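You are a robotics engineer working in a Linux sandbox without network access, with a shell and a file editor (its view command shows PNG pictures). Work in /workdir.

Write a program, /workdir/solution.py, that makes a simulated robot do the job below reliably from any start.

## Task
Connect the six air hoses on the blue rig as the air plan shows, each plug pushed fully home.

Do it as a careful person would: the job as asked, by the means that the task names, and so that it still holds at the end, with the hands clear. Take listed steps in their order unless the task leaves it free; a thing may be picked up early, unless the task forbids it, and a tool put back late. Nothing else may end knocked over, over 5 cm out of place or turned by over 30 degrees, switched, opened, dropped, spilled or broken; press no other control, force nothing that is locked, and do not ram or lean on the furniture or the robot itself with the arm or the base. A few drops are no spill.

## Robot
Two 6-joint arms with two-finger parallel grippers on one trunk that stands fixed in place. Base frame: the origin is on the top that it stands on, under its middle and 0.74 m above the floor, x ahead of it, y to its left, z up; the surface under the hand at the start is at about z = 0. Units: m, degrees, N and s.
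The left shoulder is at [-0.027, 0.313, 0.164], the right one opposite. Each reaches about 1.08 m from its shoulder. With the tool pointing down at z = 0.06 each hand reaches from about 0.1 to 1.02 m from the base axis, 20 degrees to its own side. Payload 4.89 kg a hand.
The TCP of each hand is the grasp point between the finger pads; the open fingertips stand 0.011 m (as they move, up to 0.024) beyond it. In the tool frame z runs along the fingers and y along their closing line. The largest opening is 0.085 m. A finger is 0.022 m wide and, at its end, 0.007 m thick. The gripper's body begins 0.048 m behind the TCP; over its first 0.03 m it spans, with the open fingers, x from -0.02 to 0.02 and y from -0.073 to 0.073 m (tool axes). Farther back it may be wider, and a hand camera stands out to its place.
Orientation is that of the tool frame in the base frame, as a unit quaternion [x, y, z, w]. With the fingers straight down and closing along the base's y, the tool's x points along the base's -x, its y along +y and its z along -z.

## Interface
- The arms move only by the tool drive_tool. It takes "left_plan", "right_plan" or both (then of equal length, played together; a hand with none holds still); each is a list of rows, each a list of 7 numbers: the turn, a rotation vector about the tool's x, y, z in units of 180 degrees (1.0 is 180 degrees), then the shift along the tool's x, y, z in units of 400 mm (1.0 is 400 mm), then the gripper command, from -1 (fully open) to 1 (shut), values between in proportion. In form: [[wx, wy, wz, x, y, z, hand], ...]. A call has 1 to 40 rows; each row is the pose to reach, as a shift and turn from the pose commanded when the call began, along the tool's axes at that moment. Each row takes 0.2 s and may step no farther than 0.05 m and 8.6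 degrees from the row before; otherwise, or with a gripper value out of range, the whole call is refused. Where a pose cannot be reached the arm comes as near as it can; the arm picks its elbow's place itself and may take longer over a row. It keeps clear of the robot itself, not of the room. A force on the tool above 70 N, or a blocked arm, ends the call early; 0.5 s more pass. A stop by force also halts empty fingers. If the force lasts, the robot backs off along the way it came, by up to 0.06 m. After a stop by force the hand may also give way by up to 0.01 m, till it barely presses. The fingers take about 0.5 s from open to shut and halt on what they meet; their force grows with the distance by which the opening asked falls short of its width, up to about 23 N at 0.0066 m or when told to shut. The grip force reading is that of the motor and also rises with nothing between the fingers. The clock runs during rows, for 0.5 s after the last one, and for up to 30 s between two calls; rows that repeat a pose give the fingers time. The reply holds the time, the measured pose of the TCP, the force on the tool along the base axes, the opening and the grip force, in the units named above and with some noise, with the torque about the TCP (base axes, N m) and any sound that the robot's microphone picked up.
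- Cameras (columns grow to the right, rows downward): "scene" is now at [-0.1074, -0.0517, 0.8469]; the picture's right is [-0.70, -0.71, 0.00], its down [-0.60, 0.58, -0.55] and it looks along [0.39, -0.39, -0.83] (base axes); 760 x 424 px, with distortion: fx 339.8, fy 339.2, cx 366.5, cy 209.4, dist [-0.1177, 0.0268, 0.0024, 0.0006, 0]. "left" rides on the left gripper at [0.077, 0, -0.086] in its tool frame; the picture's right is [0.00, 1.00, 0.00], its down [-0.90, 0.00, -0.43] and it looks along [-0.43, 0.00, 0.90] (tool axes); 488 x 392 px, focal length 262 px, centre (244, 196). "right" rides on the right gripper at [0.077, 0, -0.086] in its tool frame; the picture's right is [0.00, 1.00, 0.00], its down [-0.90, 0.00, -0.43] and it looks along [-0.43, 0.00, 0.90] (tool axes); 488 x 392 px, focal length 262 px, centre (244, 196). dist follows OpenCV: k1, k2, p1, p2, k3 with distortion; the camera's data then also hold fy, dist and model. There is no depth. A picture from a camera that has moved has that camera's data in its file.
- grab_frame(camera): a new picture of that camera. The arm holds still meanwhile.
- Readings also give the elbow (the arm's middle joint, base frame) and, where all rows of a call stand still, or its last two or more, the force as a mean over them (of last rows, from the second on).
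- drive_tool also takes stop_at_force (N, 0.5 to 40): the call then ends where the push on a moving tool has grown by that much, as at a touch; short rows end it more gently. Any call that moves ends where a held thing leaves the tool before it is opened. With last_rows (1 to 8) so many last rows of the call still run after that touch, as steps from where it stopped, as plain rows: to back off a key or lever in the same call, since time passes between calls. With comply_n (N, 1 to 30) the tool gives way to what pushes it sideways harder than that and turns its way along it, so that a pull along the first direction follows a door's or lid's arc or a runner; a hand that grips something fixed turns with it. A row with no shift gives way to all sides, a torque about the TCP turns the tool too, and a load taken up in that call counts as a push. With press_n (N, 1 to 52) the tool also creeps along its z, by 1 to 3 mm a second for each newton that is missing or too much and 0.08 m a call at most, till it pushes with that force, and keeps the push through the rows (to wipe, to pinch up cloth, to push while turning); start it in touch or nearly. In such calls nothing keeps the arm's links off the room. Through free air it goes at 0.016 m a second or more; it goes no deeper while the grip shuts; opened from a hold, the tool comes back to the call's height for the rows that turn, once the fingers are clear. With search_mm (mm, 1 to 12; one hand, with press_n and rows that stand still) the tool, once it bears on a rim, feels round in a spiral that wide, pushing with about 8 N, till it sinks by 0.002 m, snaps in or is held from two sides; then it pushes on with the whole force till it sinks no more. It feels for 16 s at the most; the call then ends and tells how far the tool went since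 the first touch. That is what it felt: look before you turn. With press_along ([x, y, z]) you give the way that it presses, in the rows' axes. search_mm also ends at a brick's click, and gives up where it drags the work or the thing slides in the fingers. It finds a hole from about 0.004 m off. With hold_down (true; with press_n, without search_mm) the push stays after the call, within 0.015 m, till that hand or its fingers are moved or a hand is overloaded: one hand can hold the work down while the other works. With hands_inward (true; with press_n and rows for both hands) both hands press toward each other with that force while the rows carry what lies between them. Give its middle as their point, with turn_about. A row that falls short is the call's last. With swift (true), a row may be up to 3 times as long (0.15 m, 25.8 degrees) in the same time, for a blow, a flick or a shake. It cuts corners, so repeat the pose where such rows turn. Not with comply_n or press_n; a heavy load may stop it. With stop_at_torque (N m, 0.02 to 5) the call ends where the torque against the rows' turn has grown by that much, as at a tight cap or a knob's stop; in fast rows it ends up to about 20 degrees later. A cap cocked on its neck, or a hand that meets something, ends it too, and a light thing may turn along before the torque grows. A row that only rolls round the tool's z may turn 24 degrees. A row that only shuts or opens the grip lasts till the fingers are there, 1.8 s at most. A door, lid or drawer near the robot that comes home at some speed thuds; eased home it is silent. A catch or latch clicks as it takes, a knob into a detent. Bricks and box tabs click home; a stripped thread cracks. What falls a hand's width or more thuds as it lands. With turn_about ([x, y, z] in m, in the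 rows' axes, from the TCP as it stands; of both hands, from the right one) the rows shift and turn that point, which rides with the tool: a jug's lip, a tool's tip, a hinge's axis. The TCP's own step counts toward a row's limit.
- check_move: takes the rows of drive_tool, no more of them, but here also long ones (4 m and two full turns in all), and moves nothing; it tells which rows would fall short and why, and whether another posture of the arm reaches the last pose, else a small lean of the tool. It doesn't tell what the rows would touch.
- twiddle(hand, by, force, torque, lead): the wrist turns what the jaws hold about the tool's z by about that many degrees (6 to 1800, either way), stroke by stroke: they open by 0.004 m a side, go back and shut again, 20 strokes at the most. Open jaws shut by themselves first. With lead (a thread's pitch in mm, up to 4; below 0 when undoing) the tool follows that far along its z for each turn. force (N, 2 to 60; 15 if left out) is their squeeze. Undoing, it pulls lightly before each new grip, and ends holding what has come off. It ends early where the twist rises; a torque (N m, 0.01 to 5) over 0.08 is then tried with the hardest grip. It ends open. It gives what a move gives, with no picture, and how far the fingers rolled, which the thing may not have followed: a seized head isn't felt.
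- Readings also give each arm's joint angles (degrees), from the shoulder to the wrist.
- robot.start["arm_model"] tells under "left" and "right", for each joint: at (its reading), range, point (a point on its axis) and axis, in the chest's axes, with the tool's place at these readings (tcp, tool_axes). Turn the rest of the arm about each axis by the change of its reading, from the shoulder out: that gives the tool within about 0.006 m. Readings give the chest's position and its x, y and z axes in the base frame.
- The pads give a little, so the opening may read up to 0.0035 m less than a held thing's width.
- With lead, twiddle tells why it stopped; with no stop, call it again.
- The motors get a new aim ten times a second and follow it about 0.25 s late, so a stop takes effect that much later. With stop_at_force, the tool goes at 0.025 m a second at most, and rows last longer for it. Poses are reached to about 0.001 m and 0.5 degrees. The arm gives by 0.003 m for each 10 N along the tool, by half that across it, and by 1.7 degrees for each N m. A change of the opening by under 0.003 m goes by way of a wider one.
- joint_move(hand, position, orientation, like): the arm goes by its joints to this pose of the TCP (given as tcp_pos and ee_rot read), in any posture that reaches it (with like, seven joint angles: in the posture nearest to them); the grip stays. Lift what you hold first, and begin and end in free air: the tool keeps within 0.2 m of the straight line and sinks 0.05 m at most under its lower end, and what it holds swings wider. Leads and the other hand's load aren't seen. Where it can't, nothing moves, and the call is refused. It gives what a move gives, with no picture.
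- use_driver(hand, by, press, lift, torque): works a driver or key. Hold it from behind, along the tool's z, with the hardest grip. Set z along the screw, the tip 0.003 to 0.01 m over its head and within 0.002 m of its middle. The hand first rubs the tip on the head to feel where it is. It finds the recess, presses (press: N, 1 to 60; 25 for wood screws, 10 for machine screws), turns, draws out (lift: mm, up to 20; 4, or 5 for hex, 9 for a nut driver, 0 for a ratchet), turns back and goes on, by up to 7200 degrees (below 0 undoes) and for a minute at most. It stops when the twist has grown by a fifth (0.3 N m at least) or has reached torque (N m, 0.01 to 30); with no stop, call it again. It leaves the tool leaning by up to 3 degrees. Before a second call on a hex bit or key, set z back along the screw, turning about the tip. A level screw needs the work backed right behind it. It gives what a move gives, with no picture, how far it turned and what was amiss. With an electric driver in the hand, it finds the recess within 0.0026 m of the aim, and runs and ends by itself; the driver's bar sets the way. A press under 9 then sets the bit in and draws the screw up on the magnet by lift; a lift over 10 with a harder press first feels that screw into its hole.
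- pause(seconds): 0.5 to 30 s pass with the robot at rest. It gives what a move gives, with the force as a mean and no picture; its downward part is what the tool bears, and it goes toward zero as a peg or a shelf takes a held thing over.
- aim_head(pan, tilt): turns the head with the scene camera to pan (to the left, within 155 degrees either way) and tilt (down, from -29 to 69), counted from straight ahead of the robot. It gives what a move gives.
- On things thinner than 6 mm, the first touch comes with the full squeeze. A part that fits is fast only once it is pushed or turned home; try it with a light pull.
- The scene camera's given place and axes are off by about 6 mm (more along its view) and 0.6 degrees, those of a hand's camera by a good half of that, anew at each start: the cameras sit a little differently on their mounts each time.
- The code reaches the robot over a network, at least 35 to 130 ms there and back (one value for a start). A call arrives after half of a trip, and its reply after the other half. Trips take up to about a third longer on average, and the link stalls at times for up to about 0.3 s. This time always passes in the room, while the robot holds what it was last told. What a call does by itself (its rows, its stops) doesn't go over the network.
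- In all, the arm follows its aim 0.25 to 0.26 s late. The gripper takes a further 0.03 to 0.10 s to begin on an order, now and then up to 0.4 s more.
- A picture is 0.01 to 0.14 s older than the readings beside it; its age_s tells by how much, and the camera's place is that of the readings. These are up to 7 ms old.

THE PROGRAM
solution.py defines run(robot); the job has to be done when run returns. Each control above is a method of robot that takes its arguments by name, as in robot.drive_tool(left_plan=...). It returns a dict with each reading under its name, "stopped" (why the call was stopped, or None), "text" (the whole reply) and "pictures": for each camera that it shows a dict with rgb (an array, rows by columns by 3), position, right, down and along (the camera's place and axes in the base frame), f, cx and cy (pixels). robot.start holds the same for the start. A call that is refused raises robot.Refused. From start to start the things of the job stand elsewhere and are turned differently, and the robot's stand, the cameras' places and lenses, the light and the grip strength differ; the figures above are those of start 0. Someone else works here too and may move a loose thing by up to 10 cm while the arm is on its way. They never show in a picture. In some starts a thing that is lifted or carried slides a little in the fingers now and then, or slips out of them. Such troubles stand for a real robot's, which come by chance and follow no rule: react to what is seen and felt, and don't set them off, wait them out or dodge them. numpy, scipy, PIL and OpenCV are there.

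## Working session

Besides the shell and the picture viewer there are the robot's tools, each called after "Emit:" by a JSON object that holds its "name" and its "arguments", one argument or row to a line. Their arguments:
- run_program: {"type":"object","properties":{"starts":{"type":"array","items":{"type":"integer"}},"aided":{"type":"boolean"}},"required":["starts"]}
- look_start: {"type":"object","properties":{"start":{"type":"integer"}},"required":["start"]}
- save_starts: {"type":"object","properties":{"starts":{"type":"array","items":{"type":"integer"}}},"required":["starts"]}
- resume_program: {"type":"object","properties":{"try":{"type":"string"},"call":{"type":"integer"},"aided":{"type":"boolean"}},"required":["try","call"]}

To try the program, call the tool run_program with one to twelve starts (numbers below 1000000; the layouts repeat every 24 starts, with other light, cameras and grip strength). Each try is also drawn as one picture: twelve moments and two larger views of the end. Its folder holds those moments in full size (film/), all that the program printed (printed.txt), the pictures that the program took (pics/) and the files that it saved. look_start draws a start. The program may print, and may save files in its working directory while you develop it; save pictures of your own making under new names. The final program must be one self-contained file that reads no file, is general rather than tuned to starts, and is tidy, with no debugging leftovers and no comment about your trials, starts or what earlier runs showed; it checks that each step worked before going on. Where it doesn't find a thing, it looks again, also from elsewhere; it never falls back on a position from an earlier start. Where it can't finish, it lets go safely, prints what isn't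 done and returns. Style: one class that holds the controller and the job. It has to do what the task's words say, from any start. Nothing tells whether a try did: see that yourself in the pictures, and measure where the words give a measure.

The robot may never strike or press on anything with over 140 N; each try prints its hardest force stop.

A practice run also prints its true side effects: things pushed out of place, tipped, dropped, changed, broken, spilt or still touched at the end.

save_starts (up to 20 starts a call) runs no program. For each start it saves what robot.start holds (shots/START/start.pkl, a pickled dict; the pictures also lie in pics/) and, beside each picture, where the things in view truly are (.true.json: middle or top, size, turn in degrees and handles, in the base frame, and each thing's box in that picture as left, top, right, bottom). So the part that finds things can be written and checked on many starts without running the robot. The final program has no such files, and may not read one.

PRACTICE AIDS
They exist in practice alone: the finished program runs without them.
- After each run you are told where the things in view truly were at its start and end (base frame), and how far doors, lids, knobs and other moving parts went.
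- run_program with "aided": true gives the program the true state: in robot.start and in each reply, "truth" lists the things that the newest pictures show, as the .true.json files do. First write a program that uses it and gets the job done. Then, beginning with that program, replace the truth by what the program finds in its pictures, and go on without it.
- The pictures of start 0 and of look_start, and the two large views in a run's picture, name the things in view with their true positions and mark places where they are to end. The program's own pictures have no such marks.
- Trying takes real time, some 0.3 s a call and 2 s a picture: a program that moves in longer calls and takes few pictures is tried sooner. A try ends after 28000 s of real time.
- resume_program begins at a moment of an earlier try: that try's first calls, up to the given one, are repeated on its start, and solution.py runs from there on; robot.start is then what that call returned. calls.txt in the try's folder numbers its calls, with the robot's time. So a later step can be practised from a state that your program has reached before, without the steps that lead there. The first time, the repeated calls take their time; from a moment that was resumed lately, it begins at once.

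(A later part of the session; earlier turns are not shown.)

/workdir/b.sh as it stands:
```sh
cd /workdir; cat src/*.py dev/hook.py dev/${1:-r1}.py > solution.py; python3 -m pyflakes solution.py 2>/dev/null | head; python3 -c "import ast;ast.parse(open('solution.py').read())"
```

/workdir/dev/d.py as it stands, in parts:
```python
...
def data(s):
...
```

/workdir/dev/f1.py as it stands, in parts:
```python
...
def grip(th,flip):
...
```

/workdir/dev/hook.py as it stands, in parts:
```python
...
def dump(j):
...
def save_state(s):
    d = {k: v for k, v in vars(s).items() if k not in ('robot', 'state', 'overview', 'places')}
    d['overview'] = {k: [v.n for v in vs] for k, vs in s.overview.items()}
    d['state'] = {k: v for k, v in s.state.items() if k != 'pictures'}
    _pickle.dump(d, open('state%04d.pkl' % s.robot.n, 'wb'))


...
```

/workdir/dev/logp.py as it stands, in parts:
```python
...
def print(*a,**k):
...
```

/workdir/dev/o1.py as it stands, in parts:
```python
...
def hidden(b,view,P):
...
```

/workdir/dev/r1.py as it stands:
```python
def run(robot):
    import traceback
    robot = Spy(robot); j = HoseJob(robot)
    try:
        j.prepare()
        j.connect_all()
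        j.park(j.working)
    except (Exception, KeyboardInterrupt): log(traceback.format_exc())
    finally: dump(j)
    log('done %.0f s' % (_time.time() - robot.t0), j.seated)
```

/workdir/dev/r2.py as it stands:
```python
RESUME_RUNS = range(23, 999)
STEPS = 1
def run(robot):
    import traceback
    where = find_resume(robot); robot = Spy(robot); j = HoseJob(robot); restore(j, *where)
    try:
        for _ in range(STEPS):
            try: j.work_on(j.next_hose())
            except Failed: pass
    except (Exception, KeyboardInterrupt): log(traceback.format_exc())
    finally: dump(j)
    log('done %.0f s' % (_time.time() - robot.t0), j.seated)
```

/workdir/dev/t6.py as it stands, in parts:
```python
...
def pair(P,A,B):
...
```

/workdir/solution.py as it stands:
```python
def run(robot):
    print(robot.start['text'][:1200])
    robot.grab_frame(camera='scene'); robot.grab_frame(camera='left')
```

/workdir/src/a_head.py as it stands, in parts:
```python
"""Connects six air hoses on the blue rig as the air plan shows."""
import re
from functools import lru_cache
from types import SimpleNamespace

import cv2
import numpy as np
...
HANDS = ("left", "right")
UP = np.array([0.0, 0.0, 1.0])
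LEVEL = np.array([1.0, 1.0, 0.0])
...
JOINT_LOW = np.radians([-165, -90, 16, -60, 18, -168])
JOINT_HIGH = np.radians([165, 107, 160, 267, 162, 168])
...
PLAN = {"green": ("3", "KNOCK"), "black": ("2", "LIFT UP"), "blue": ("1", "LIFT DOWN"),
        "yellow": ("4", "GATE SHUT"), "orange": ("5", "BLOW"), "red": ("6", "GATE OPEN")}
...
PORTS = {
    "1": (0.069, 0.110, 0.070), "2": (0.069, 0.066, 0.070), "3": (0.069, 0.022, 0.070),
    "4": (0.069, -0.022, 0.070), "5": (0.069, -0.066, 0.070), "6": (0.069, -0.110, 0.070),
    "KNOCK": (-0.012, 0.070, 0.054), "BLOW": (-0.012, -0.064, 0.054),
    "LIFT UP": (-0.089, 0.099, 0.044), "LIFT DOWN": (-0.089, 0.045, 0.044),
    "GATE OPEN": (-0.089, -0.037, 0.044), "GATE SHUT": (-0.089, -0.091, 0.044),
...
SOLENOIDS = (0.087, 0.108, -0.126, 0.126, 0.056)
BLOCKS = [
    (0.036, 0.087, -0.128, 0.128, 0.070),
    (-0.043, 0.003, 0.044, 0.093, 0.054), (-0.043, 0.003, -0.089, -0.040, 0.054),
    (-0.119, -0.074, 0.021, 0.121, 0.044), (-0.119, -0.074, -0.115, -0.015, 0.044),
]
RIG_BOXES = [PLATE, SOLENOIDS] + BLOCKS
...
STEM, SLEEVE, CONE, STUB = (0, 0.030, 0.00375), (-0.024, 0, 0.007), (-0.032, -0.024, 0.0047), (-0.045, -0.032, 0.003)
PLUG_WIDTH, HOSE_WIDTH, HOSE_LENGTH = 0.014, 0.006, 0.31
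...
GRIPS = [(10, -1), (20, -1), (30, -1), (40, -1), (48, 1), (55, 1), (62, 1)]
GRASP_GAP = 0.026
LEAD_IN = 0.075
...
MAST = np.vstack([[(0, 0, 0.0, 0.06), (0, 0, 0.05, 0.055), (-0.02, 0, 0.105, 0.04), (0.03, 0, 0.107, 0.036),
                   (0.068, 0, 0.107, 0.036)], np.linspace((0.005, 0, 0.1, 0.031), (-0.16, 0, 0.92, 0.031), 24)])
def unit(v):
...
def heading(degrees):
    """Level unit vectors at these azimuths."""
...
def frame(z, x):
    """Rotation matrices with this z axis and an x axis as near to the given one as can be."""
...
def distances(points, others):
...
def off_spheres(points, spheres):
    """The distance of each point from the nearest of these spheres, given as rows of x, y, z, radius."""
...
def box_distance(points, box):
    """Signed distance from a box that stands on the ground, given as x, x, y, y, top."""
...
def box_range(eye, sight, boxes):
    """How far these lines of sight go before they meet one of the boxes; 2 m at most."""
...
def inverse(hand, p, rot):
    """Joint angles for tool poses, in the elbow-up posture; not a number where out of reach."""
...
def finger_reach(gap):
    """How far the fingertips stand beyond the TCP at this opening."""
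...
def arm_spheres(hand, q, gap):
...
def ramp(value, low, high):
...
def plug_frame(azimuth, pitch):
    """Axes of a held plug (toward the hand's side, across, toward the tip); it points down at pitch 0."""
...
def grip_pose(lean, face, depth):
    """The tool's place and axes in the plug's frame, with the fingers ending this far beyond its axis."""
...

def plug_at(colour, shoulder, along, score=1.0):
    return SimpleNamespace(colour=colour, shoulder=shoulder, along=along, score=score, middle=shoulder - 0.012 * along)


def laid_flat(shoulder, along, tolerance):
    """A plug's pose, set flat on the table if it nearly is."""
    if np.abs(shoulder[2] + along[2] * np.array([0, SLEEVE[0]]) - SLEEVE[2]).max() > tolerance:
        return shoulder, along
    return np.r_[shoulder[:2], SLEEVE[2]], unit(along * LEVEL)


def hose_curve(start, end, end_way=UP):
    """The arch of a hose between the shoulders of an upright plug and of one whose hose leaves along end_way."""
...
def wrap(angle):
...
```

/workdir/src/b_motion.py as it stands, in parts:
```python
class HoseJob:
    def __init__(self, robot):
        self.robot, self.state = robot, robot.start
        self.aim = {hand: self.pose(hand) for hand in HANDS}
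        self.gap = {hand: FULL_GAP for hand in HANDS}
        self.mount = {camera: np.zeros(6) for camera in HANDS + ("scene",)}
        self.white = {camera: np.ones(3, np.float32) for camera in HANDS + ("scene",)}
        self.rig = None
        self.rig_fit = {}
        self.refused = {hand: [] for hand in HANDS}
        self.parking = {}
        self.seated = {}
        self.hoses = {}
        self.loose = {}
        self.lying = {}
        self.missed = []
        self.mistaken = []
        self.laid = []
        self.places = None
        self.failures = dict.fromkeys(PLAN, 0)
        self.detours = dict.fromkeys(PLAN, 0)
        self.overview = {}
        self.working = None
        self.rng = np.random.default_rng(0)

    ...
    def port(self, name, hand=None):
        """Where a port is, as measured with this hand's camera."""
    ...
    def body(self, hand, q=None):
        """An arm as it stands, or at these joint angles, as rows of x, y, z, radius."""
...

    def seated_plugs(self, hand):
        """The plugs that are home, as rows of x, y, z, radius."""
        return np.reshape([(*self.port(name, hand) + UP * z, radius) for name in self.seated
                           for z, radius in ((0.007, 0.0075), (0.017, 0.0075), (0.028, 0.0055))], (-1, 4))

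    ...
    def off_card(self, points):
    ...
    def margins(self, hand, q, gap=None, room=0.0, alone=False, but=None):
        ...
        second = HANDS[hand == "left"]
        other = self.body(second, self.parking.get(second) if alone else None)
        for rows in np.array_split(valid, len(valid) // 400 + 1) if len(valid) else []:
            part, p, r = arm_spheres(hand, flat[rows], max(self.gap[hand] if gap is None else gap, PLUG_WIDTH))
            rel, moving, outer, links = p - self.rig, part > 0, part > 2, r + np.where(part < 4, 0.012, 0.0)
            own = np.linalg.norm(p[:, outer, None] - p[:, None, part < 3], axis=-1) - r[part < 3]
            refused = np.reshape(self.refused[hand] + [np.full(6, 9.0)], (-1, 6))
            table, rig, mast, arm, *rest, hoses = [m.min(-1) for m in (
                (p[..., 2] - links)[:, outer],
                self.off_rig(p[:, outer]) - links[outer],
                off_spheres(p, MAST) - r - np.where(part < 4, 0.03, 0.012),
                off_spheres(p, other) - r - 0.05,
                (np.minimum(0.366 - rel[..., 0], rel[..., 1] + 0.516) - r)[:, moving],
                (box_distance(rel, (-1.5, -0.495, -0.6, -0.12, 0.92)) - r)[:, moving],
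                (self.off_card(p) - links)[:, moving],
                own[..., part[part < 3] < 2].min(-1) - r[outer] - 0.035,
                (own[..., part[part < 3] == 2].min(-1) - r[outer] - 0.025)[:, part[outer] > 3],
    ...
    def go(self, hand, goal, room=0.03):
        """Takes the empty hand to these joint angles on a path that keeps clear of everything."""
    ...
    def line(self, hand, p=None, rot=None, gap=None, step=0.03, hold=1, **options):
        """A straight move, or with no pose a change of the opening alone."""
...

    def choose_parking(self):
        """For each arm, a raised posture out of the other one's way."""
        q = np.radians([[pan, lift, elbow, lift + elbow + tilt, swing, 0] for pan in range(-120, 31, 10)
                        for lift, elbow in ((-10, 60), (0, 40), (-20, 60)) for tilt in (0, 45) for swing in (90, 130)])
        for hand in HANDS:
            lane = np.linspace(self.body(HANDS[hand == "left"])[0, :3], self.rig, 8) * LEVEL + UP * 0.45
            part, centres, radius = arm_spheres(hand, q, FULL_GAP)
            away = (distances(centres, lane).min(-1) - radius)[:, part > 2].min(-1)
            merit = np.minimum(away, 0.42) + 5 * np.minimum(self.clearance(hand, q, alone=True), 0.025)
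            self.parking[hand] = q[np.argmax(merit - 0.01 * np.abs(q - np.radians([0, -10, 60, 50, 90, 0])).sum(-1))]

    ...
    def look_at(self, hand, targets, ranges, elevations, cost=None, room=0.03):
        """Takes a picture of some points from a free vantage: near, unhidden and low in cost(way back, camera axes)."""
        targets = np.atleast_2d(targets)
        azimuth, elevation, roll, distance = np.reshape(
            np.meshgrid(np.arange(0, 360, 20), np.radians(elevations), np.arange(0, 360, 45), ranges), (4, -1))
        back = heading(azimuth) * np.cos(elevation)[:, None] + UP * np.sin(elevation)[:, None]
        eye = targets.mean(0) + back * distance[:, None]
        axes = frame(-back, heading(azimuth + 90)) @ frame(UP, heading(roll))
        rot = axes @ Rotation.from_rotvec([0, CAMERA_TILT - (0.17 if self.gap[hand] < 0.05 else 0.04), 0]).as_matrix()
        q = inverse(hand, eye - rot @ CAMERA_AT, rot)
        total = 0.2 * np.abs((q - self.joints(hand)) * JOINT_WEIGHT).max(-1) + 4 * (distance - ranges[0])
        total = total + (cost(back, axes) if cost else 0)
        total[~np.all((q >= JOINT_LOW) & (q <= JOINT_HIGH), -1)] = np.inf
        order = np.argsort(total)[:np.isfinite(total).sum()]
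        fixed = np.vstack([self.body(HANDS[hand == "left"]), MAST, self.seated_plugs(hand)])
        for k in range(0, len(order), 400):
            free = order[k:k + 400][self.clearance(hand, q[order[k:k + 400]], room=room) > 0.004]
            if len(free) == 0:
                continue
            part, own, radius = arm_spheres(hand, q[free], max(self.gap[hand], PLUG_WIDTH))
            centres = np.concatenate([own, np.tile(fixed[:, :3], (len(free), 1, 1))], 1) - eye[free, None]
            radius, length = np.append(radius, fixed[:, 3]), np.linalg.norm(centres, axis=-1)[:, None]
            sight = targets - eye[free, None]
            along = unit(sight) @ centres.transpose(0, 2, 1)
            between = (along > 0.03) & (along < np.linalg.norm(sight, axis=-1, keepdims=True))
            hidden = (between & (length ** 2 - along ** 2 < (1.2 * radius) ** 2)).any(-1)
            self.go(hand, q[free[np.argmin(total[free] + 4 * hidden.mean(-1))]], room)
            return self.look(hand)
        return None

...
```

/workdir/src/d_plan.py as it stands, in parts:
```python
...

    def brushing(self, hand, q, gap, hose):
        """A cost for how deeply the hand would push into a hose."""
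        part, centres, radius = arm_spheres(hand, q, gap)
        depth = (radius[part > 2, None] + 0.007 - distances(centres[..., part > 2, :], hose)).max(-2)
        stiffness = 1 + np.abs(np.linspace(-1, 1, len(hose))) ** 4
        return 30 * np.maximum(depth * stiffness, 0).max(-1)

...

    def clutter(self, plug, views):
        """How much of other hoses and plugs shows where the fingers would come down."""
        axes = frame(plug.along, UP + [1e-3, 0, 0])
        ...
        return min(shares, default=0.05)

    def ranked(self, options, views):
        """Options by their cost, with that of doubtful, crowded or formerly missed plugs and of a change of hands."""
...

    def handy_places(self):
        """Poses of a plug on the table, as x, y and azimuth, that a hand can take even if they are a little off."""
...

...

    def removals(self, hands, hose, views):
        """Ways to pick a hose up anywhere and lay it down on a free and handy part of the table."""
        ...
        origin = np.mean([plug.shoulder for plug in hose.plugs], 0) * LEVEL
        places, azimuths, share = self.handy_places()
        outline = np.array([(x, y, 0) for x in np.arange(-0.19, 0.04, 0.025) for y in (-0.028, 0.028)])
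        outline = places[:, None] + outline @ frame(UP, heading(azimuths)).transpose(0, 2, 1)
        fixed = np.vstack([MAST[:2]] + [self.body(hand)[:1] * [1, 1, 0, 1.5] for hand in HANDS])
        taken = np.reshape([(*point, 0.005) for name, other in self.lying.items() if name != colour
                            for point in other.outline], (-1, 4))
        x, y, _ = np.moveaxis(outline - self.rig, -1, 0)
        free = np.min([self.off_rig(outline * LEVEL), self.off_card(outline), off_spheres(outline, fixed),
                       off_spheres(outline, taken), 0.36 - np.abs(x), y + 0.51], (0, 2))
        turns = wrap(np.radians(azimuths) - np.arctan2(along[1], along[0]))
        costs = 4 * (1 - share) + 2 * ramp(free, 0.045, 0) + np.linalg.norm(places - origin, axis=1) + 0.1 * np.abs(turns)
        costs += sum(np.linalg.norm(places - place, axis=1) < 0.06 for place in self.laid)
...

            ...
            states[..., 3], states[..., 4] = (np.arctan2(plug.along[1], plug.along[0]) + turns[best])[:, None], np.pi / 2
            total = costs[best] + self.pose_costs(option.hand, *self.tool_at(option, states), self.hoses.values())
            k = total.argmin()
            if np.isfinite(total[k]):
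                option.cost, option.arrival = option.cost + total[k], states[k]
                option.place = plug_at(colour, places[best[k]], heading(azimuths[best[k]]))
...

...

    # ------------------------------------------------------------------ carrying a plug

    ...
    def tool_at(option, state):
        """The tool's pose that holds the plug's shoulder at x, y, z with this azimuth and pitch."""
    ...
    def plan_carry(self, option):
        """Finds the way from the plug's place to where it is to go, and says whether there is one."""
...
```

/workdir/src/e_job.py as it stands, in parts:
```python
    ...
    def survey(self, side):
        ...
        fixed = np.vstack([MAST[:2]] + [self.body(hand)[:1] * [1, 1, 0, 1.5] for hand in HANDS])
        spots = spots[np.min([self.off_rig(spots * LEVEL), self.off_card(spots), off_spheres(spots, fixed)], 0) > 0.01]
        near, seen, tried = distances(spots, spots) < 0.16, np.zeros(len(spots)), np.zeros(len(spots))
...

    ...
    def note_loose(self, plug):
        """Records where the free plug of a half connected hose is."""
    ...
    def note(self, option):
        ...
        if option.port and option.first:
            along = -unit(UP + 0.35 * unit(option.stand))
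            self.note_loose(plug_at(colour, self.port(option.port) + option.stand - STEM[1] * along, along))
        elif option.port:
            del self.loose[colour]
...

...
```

```bash
cd /workdir; cp -r src dev/src_v23; python3 - <<'E'
def sub(f,a,b,n=1):
    s=open(f).read(); assert s.count(a)>=1,(f,a); open(f,'w').write(s.replace(a,b) if n==0 else s.replace(a,b,n))
f='src/d_plan.py'
s=open(f).read()
a=s.index('    def brushing'); b=s.index('    def clutter')
s=s[:a]+'''    def arches(self, but=None):
        """The hoses on the rig but one, as rows of x, y, z and how much it matters to push them."""
        stiffness = 1 + np.linspace(-1, 1, 31) ** 4
        return [np.column_stack([hose, stiffness * (3 if colour in self.loose else 1)])
                for colour, hose in self.hoses.items() if colour != but]

    def strewn(self, plug):
        """The loose hoses round something that is to be gripped, in the form of arches."""
        points = np.vstack([np.zeros((0, 3))] + [hose.outline[::2] for hose in self.lying.values()])
        aside = np.linalg.norm(np.cross(points - plug.middle, plug.along), axis=1)
        distance = np.linalg.norm(points - plug.middle, axis=1)
        points = points[(distance < 0.18) & ((aside > 0.005) | (distance > 0.045))]
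        return [np.column_stack([points, np.full(len(points), 3)])] if len(points) else []

    @staticmethod
    def brushing(hand, q, hose):
        """A cost for how deeply the hand would push into a hose."""
        part, centres, radius = arm_spheres(hand, q, GRASP_GAP)
        depth = (radius[part > 2, None] + 0.007 - distances(centres[..., part > 2, :], hose[:, :3])).max(-2)
        return 30 * np.maximum(depth * hose[:, 3], 0).max(-1)

    def pose_costs(self, hand, points, rots, hoses=()):
        """For rows of poses that the hand passes through: how tight they are; infinite where one isn't possible."""
        q = inverse(hand, points, rots)
        fingertips = points[..., 2] + finger_reach(GRASP_GAP) * rots[..., 2, 2] - 0.012 * np.abs(rots[..., 2, 1])
        usable = ((q >= JOINT_LOW) & (q <= JOINT_HIGH)).all((-1, -2)) & (np.abs(np.diff(q, axis=-2)).max((-1, -2)) < 1)
        usable &= ((fingertips > 0) & (rots[..., 2, 2] < 0.1)).all(-1)
        q, out = q[usable], np.full(usable.shape, np.inf)
        margins = self.margins(hand, q, gap=GRASP_GAP, alone=True).min(-2)
        cost = 0.5 * ramp(margins[..., 2:9].min(-1), 0.025, 0) + 0.5 * ramp(np.abs(np.sin(q[..., 4])).min(-1), 0.55, 0.3)
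        cost += 0.5 * ramp(np.minimum(q - JOINT_LOW, JOINT_HIGH - q).min((-1, -2)), 0.15, 0)
        free = margins.min(-1) >= 0
        cost[free] += sum(self.brushing(hand, q[free], hose).max(-1) for hose in hoses)
        out[usable] = np.where(free, cost, np.inf)
        return out

    def grasp_costs(self, hand, shoulders, frames, at, axes, hoses=()):
        """The cost of going in to grip plugs that have these frames."""
        way_in = at - np.outer([0, 0.035, LEAD_IN], axes[:, 2])
        return self.pose_costs(hand, shoulders[..., None, :] + way_in @ np.swapaxes(frames, -1, -2),
                               (frames @ axes)[..., None, :, :], hoses)

    def ground(self, points):
        """The height of the rig or the table under these points."""
        return np.max([box[4] * (box_distance((points - self.rig) * LEVEL - UP, box) < 0) for box in RIG_BOXES], 0)

    def stand_cost(self, colour, port, offsets):
        """How bad it is to stand the tip of a hose's second plug so far from the port of its first."""
        home = self.port(port)
        spots = (home + offsets) * LEVEL
        edge = np.min([box_distance(spots - self.rig - UP, block) for block in BLOCKS], 0)
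        wall = np.minimum(edge, box_distance(spots - self.rig - UP, SOLENOIDS))
        fixed = np.minimum(off_spheres(spots, self.feet()), self.off_card(spots))
        holes = distances(spots, np.array([self.port(name) for name in PORTS if name != port]) * LEVEL).min(-1)
        hoses = np.vstack([[(9, 9, 0)]] + [hose for name, hose in self.hoses.items() if name != colour]) * LEVEL
        cost = 4 * np.where(edge < 0, ramp(edge, -0.018, -0.002), ramp(wall, 0.024, 0.004)) ** 2
        cost += 4 * ramp(fixed, 0.035, 0.005) + ramp(holes, 0.024, 0.008) ** 2
        cost += 2 * ramp(np.linalg.norm(offsets * LEVEL, axis=-1), 0.022, 0.012) + 0.5 * (self.ground(spots) > home[2] + 0.005)
        return cost + 4 * ramp(distances(spots, hoses).min(-1), 0.05, 0.01) ** 2

    def stand_for(self, colour, port, hanging):
        """The best place to stand the second plug, given where its tip hangs from the first: cost and offset."""
        offsets = (heading(np.arange(0, 360, 10)) * np.arange(0.022, 0.063, 0.004)[:, None, None]).reshape(-1, 3)
        cost = self.stand_cost(colour, port, offsets) + 4 * (1 - unit(hanging) @ unit(offsets).T)
        cost = cost + 10 * distances(hanging, offsets)
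        offsets[:, 2] = self.ground(self.port(port) + offsets) - PORTS[port][2]
        return cost.min(-1), offsets[cost.argmin(-1)]

    def standing(self, colour, port, stand):
        """The second plug of a hose as it will stand so far from the port of the first."""
        along = -unit(UP + 0.3 * unit(stand * LEVEL))
        return plug_at(colour, self.port(port) + stand - STEM[1] * along, along)

    def second_cost(self, colour, port, stand):
        """What it will cost to fit a hose's second plug from where it is to stand."""
        key = (port, len(self.seated), *np.round(stand / 0.012))
        if key not in self.outlook:
            then = copy(self)
            then.seated, then.hoses, then.loose, then.lying = {**self.seated, port: colour}, dict(self.hoses), {}, {}
            then.note_loose(self.standing(colour, port, stand))
            options = [option for hand in self.rig_fit for option in then.fittings(hand, then.loose[colour], twin_port(port))]
            self.outlook[key] = min([option.cost for option in options] + [5])
        return self.outlook[key]

    def fittings(self, hand, plug, port, twin_side=0, stand=None):
        """Ways to take a plug and push it into a port; with a stand, to take it by its hose and stand it up there."""
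        first, fit = twin_port(port) not in self.seated, stand is None
        base = self.port(twin_port(port), hand)
        home = self.port(port, hand) if fit else base + stand + (STEM[1] - 0.002) * UP
        before = self.arches() + self.strewn(plug)
        after = self.arches(plug.colour) + ([] if first else [np.column_stack([hose_curve(base, home), np.ones(31)])])
        frames = frame(plug.along, UP + [1e-3, 0, 0]) @ frame(UP, heading(np.arange(0, 360, 15)))
        azimuths = np.radians(np.arange(0, 360, 10))
        upright, stands = plug_frame(azimuths, 0.0), np.tile(np.zeros(3) if fit else stand, (len(azimuths), 1))
        if first:
            extra, stands = self.stand_for(plug.colour, port, 0.036 * heading(np.degrees(azimuths) - twin_side * 100))
        else:
            turn = wrap(azimuths - np.arctan2(frames[:, 1, 0], frames[:, 0, 0])[:, None])
            extra = 0.15 * turn ** 2 + 0.4 * np.abs(frames[:, 2, 0, None])
        found = []
        for (lean, face), depth in product(GRIPS, (0.009, 0.005) if plug.middle[2] > 0.03 else (0.006,)):
            at, axes = grip_pose(lean, face, depth)
            at = at + (0 if fit else CONE[0] * UP)
            take = self.grasp_costs(hand, plug.shoulder, frames, at, axes, before)
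            if np.isinf(take).all():
                continue
            way = at - np.array([LEAD_IN * axes[:, 2], 0.03 * axes[:, 2], 0.001 * UP, 0.04 * UP, (0.08 if fit else 0.05) * UP])
            put = self.pose_costs(hand, home + way @ upright.transpose(0, 2, 1), (upright @ axes)[:, None], after)
            travel = np.abs(inverse(hand, plug.shoulder + frames @ at, frames @ axes)[:, None]
                            - inverse(hand, home + upright @ at, upright @ axes)).max(-1)
            cost = take[:, None] + put + extra + np.nan_to_num(travel) ** 2 * (0.01 if first else 0.05)
            cost += 0.003 * abs(lean - 45) + 0.3 * (depth < 0.006)
            if first and face < 0:
                cost += np.where(stands[:, 2] > -0.01, 1.0, 0.3) + 0.01 * (40 - lean)
            for i, k in zip(*np.unravel_index(np.argsort(cost, None)[:2], cost.shape)):
                if np.isfinite(cost[i, k]):
                    rises = [0.12] if first else [0.07] if fit else [0.03, 0]
                    found.append(SimpleNamespace(
                        cost=cost[i, k], hand=hand, plug=plug, frame=frames[i], at=at, axes=axes, first=first,
                        width=PLUG_WIDTH if fit else HOSE_WIDTH, port=port if fit else None, stand=stands[k],
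                        twin_side=twin_side, arrival=np.array([(*home + rise * UP, azimuths[k], 0) for rise in rises])))
        return found

    def restands(self, hands, plug, port):
        """Ways to take the free plug of a half connected hose by the hose and stand it where it is easy to grip."""
        seat, options = twin_port(port), []
        costs, stands = self.stand_for(plug.colour, seat, 0.036 * heading(np.arange(0, 360, 45)))
        costs += [self.second_cost(plug.colour, seat, stand) if cost < 3 else 9 for cost, stand in zip(costs, stands)]
        costs += 5 * np.linalg.norm((self.port(seat) + stands - plug.middle) * LEVEL, axis=1)
        for k, hand in product(np.argsort(costs)[:2], hands):
            for option in self.fittings(hand, plug, port, stand=stands[k]):
                option.cost += costs[k]
                options.append(option)
        return options

'''+s[b:]
a=s.index('    def handy_places'); b=s.index('    def removals')
s=s[:a]+'''    def handy_places(self, colour):
        """Poses of a plug on the table, with the share of the poses round each that a fitting hand can take."""
        grid = np.stack(np.meshgrid(np.arange(-0.30, 0.31, 0.035), np.arange(-0.49, 0.62, 0.035), np.arange(0, 360, 20),
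                                    indexing="ij"), -1)
        shoulders, frames = self.rig + grid * LEVEL + SLEEVE[2] * UP, frame(heading(grid[..., 2]), UP)
        costs = {}
        for hand in self.rig_fit:
            if hand not in self.handy:
                good = np.linalg.norm(shoulders - self.body(hand)[0, :3], axis=-1) < 0.7
                good[good] = self.grasp_costs(hand, shoulders[good], frames[good], *grip_pose(55, 1, 0.006)) < 0.3
                self.handy[hand] = good * uniform_filter(good * 1.0, 3, mode=("constant", "constant", "wrap"))
            best = np.unravel_index(self.handy[hand].argmax(), grid.shape[:-1])
            then = copy(self)
            then.lying, plug = {}, plug_at(colour, shoulders[best], frames[best][:, 2])
            options = [option for port in PLAN[colour] for side in (-1, 1) for option in then.fittings(hand, plug, port, side)]
            costs[hand] = min([option.cost for option in self.with_outlook(options)] + [9])
        share = np.max([self.handy[hand] * ramp(cost - min(costs.values()), 2, 0) for hand, cost in costs.items()], 0)
        return shoulders[share > 0], grid[share > 0][:, 2], share[share > 0], min(costs.values())

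    def holds_on(self, hand, hose):
        """Ways to pick a hose up, by a plug or anywhere along its length."""
        spots = [(plug, PLUG_WIDTH) for plug in hose.plugs]
        for point, way, seen in zip(hose.line[2:-2:2], hose.ways[2:-2:2], hose.seen[2:-2:2]):
            if point[2] < 0.009:
                point, way = point * LEVEL + HOSE_WIDTH / 2 * UP, unit(way * LEVEL)
            spots += [(plug_at(hose.plugs[0].colour, point + 0.012 * along, along, 0.8 * seen), HOSE_WIDTH)
                      for along in (way, -way) if seen > 0.4]
        found = []
        for plug, width in spots:
            frames = frame(plug.along, UP + [1e-3, 0, 0]) @ frame(UP, heading(np.arange(-45, 46, 15)))
            hoses = self.arches() + self.strewn(plug)
            beside = plug.middle + np.array([(0, y, z) for y in (-0.021, 0, 0.021) for z in (-0.012, 0.012)]) @ frames[3].T
            floor = self.ground(beside).max()
            depth = min(plug.middle[2] - floor - 0.0008, 0.02) if plug.middle[2] > floor + 0.0025 else 0.005
            for lean, face in ((0, 1), (25, 1), (25, -1), (48, 1)):
                at, axes = grip_pose(lean, face, depth)
                cost = self.grasp_costs(hand, plug.shoulder, frames, at, axes, hoses) - frames[:, 2, 0] + 1
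                if np.isfinite(cost.min()):
                    found.append(SimpleNamespace(cost=cost.min(), hand=hand, plug=plug, frame=frames[cost.argmin()], at=at,
                                                 axes=axes, first=True, width=width, depth=depth, port=None))
        return found

'''+s[b:]
s=s.replace("places, azimuths, share = self.handy_places()","places, azimuths, share, fitting = self.handy_places(colour)")
s=s.replace("        fixed = np.vstack([MAST[:2]] + [self.body(hand)[:1] * [1, 1, 0, 1.5] for hand in HANDS])\n","")
s=s.replace("off_spheres(outline, fixed),\n                       off_spheres(outline, taken)","off_spheres(outline, self.feet()),\n                       off_spheres(outline, taken)")
s=s.replace("self.tool_at(option, states), self.hoses.values())","self.tool_at(option, states), self.arches())")
s=s.replace("option.cost, option.arrival = option.cost + total[k], states[k]","option.cost, option.arrival = option.cost + 0.3 * total[k] + fitting, states[k]")
s=s.replace("costs = 4 * (1 - share) + 2 * ramp(free, 0.045, 0)","costs = 4 * (1 - share) + 2 * ramp(free, 0.06, 0)")
a=s.index('    def choose'); b=s.index('    # ------------------------------------------------------------------ carrying')
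s=s[:a]+'''    def with_outlook(self, options):
        """The best ways to fit a first plug, with the cost of fitting the second one afterwards added."""
        options = sorted(options, key=lambda option: option.cost)
        kinds = [(option.port, option.twin_side, option.hand) for option in options]
        options = [option for k, option in enumerate(options)
                   if kinds[:k].count(kinds[k]) < 3 and option.cost < options[0].cost + 2]
        for option in options:
            option.cost += 0.6 * self.second_cost(option.plug.colour, option.port, option.stand)
        return sorted(options, key=lambda option: option.cost)

    def choose(self, hands, colour, views, aside=False):
        """The best way to go on with a hose: fit a plug, or else bring the hose to where one can be fitted."""
        ports = [name for name in PLAN[colour] if name not in self.seated]
        plugs = self.lying[colour].plugs if len(ports) == 2 else [self.loose[colour]]
        options = []
        for plug in plugs:
            side = np.sign(sum(other.middle - plug.middle for other in plugs) @ np.cross(plug.along, UP)) or 1
            options += [option for hand in hands for port in ports for option in self.fittings(hand, plug, port, side)]
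        options = self.ranked(options, views)
        options = (self.with_outlook(options) if len(ports) == 2 else options)[:8]
        limit = 0 if aside else 1.5 if len(ports) == 2 else 3
        easy = next((option for option in options if option.cost < limit and self.plan_carry(option)), None)
        if easy:
            return easy
        if len(ports) == 2:
            detours = self.removals(hands, self.lying[colour], views)
        else:
            detours = self.ranked(self.restands(hands, plugs[0], ports[0]), views)
        for option in detours:
            option.cost += self.detours[colour] - 3 * aside
        rest = [option for option in options if option.cost >= limit] + detours[:8]
        return next((option for option in sorted(rest, key=lambda option: option.cost) if self.plan_carry(option)), None)

'''+s[b:]
open(f,'w').write(s)

f='src/a_head.py'
sub(f,"import re\nfrom functools import lru_cache\n","import re\nfrom copy import copy\nfrom functools import lru_cache\nfrom itertools import product\n")
sub(f,"def plug_at(",'''def twin_port(port):
    """The port that the air plan joins to this one."""
    return next(pair[pair[0] == port] for pair in PLAN.values() if port in pair)


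def plug_at(''')
sub(f,"    if np.abs(shoulder[2] + along[2] * np.array([0, SLEEVE[0]]) - SLEEVE[2]).max() > tolerance:","    if abs(shoulder[2] + along[2] * SLEEVE[0] / 2 - SLEEVE[2]) > tolerance or abs(along[2]) > 0.055:")
f='src/b_motion.py'
sub(f,"        self.places = None\n","        self.handy = {}\n        self.outlook = {}\n")
sub(f,"    def seated_plugs(",'''    def feet(self):
        """The feet of the mast and the arms, as rows of x, y, z, radius."""
        return np.vstack([MAST[:2]] + [self.body(hand)[:1] * [1, 1, 0, 1.5] for hand in HANDS])

    def seated_plugs(''')
sub(f,"(p[..., 2] - links)[:, outer],","(p[..., 2] - links - 0.025 * (part < 4))[:, outer],")
sub(f,"""            self.go(hand, q[free[np.argmin(""","""            local = sight @ axes[free]
            hidden |= (np.abs(local[..., :2]) > local[..., 2:] * (0.55, 0.8)).any(-1)
            hidden |= box_range(eye[free, None] - self.rig, unit(sight), BLOCKS) < np.linalg.norm(sight, axis=-1) - 0.005
            self.go(hand, q[free[np.argmin(""")
sub(f,"total[free] + 4 * hidden.mean(-1))]], room)","total[free] + 6 * hidden.mean(-1))]], room)")
f='src/e_job.py'
sub(f,"        fixed = np.vstack([MAST[:2]] + [self.body(hand)[:1] * [1, 1, 0, 1.5] for hand in HANDS])\n","")
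sub(f,"off_spheres(spots, fixed)], 0) > 0.01]","off_spheres(spots, self.feet())], 0) > 0.01]")
sub(f,"""            along = -unit(UP + 0.35 * unit(option.stand))
            self.note_loose(plug_at(colour, self.port(option.port) + option.stand - STEM[1] * along, along))
""","""            self.note_loose(self.standing(colour, option.port, option.stand))
""")
sub('dev/hook.py',"('robot', 'state', 'overview', 'places')","('robot', 'state', 'overview')")
E
cat > dev/o3.py <<'E'
# order study: cost of each hose for each set of finished ones, without the pick-up
exec(open('dev/d.py').read())
import itertools, json
def study(s):
    j,views=data(s); j.lying={}; out={}
    gc=j.grasp_costs
    def fake(hand,sh,fr,at,axes,hoses=()):
        if np.ndim(sh)==1 and sh[2]<0.008: return np.where(np.arange(len(fr))==0,0.,np.inf)
        return HoseJob.grasp_costs(cur[0],hand,sh,fr,at,axes,hoses)
    cur=[j]
    og=HoseJob.grasp_costs
    HoseJob.grasp_costs=lambda self,hand,sh,fr,at,axes,hoses=(): np.where(np.arange(len(fr))==0,0.,np.inf) if (np.ndim(sh)==1 and sh[2]<0.008) else og(self,hand,sh,fr,at,axes,hoses)
    cols=list(PLAN); P=['green','black','blue']; M=['yellow','orange','red']
    for grp,oth in ((P,M),(M,P)):
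      for od in ((),tuple(oth)):
        for n in range(3):
            for done in itertools.combinations(grp,n):
                j.seated={p:c for c in done+od for p in PLAN[c]}; j.hoses={c:hose_curve(*[j.port(p) for p in PLAN[c]]) for c in done+od}; j.outlook={}
                for c in grp:
                    if c in done: continue
                    plug=plug_at(c,np.array([9,9,0.007]),heading(180.))
                    ops=j.with_outlook([o for h in HANDS for p in PLAN[c] for sd in (-1,1) for o in j.fittings(h,plug,p,sd)])
                    o=ops[0] if ops else None
                    out[(bool(od),frozenset(done),c)]=(o.cost,'%s %s az%.0f f%+.0f st%.0f/%.0f/%.0f'%(o.hand[0],o.port,np.degrees(o.arrival[0,3]),np.sign(o.axes[2,0]),np.degrees(np.arctan2(o.stand[1],o.stand[0])),1000*np.hypot(*o.stand[:2]),1000*o.stand[2])) if o else (9,'-')
    HoseJob.grasp_costs=og
    return j.rig,out
for s in map(int,sys.argv[1:]):
    t=time.time(); r=study(s); pickle.dump(r,open(f'tmp/order{s}.pkl','wb')); print(s,r[0],time.time()-t,flush=True)
E
(python3 dev/o3.py 2 8 12 > tmp/o_a.txt 2>&1 &) ; python3 dev/o3.py 21 13 14; cat tmp/o_a.txt
```

```text
Still running in the background as job /tmp/bash_jobs.1000/bfa0404a8ff4 (pid 4495).
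```

```bash
cd /workdir; cat /tmp/bash_jobs.1000/bfa0404a8ff4/stdout /tmp/bash_jobs.1000/bfa0404a8ff4/stderr /tmp/bash_jobs.1000/bfa0404a8ff4/rc 2>&1 | tail; cat tmp/o_a.txt; ls tmp/order*; ps aux | grep o3.py | head
```

```text
21 [ 0.3538 -0.3598  0.    ] 800.0301687717438
cat: /tmp/bash_jobs.1000/bfa0404a8ff4/rc: No such file or directory
2 [ 0.3541 -0.5606  0.    ] 542.9314732551575
tmp/order2.pkl
tmp/order21.pkl
agent     4634  0.0  0.0   4320  2660 ?        S    21:57   0:00 grep o3.py
```

```bash
cd /workdir; ls; ls tmp/*.pkl; pgrep -af o3.py; wc -l src/*.py dev/hook.py dev/r1.py dev/r2.py; cat b.sh
```

```text
b.sh
dev
lg.sh
pics
runs
shots
sm.sh
solution.py
src
start0
tmp
tmp/lab.pkl
tmp/order2.pkl
tmp/order21.pkl
tmp/rigs.pkl
  271 src/a_head.py
  377 src/b_motion.py
  196 src/c_plugs.py
  318 src/d_plan.py
  347 src/e_job.py
  118 dev/hook.py
   10 dev/r1.py
   12 dev/r2.py
 1649 total
cd /workdir; cat src/*.py dev/hook.py dev/${1:-r1}.py > solution.py; python3 -m pyflakes solution.py 2>/dev/null | head; python3 -c "import ast;ast.parse(open('solution.py').read())"
```

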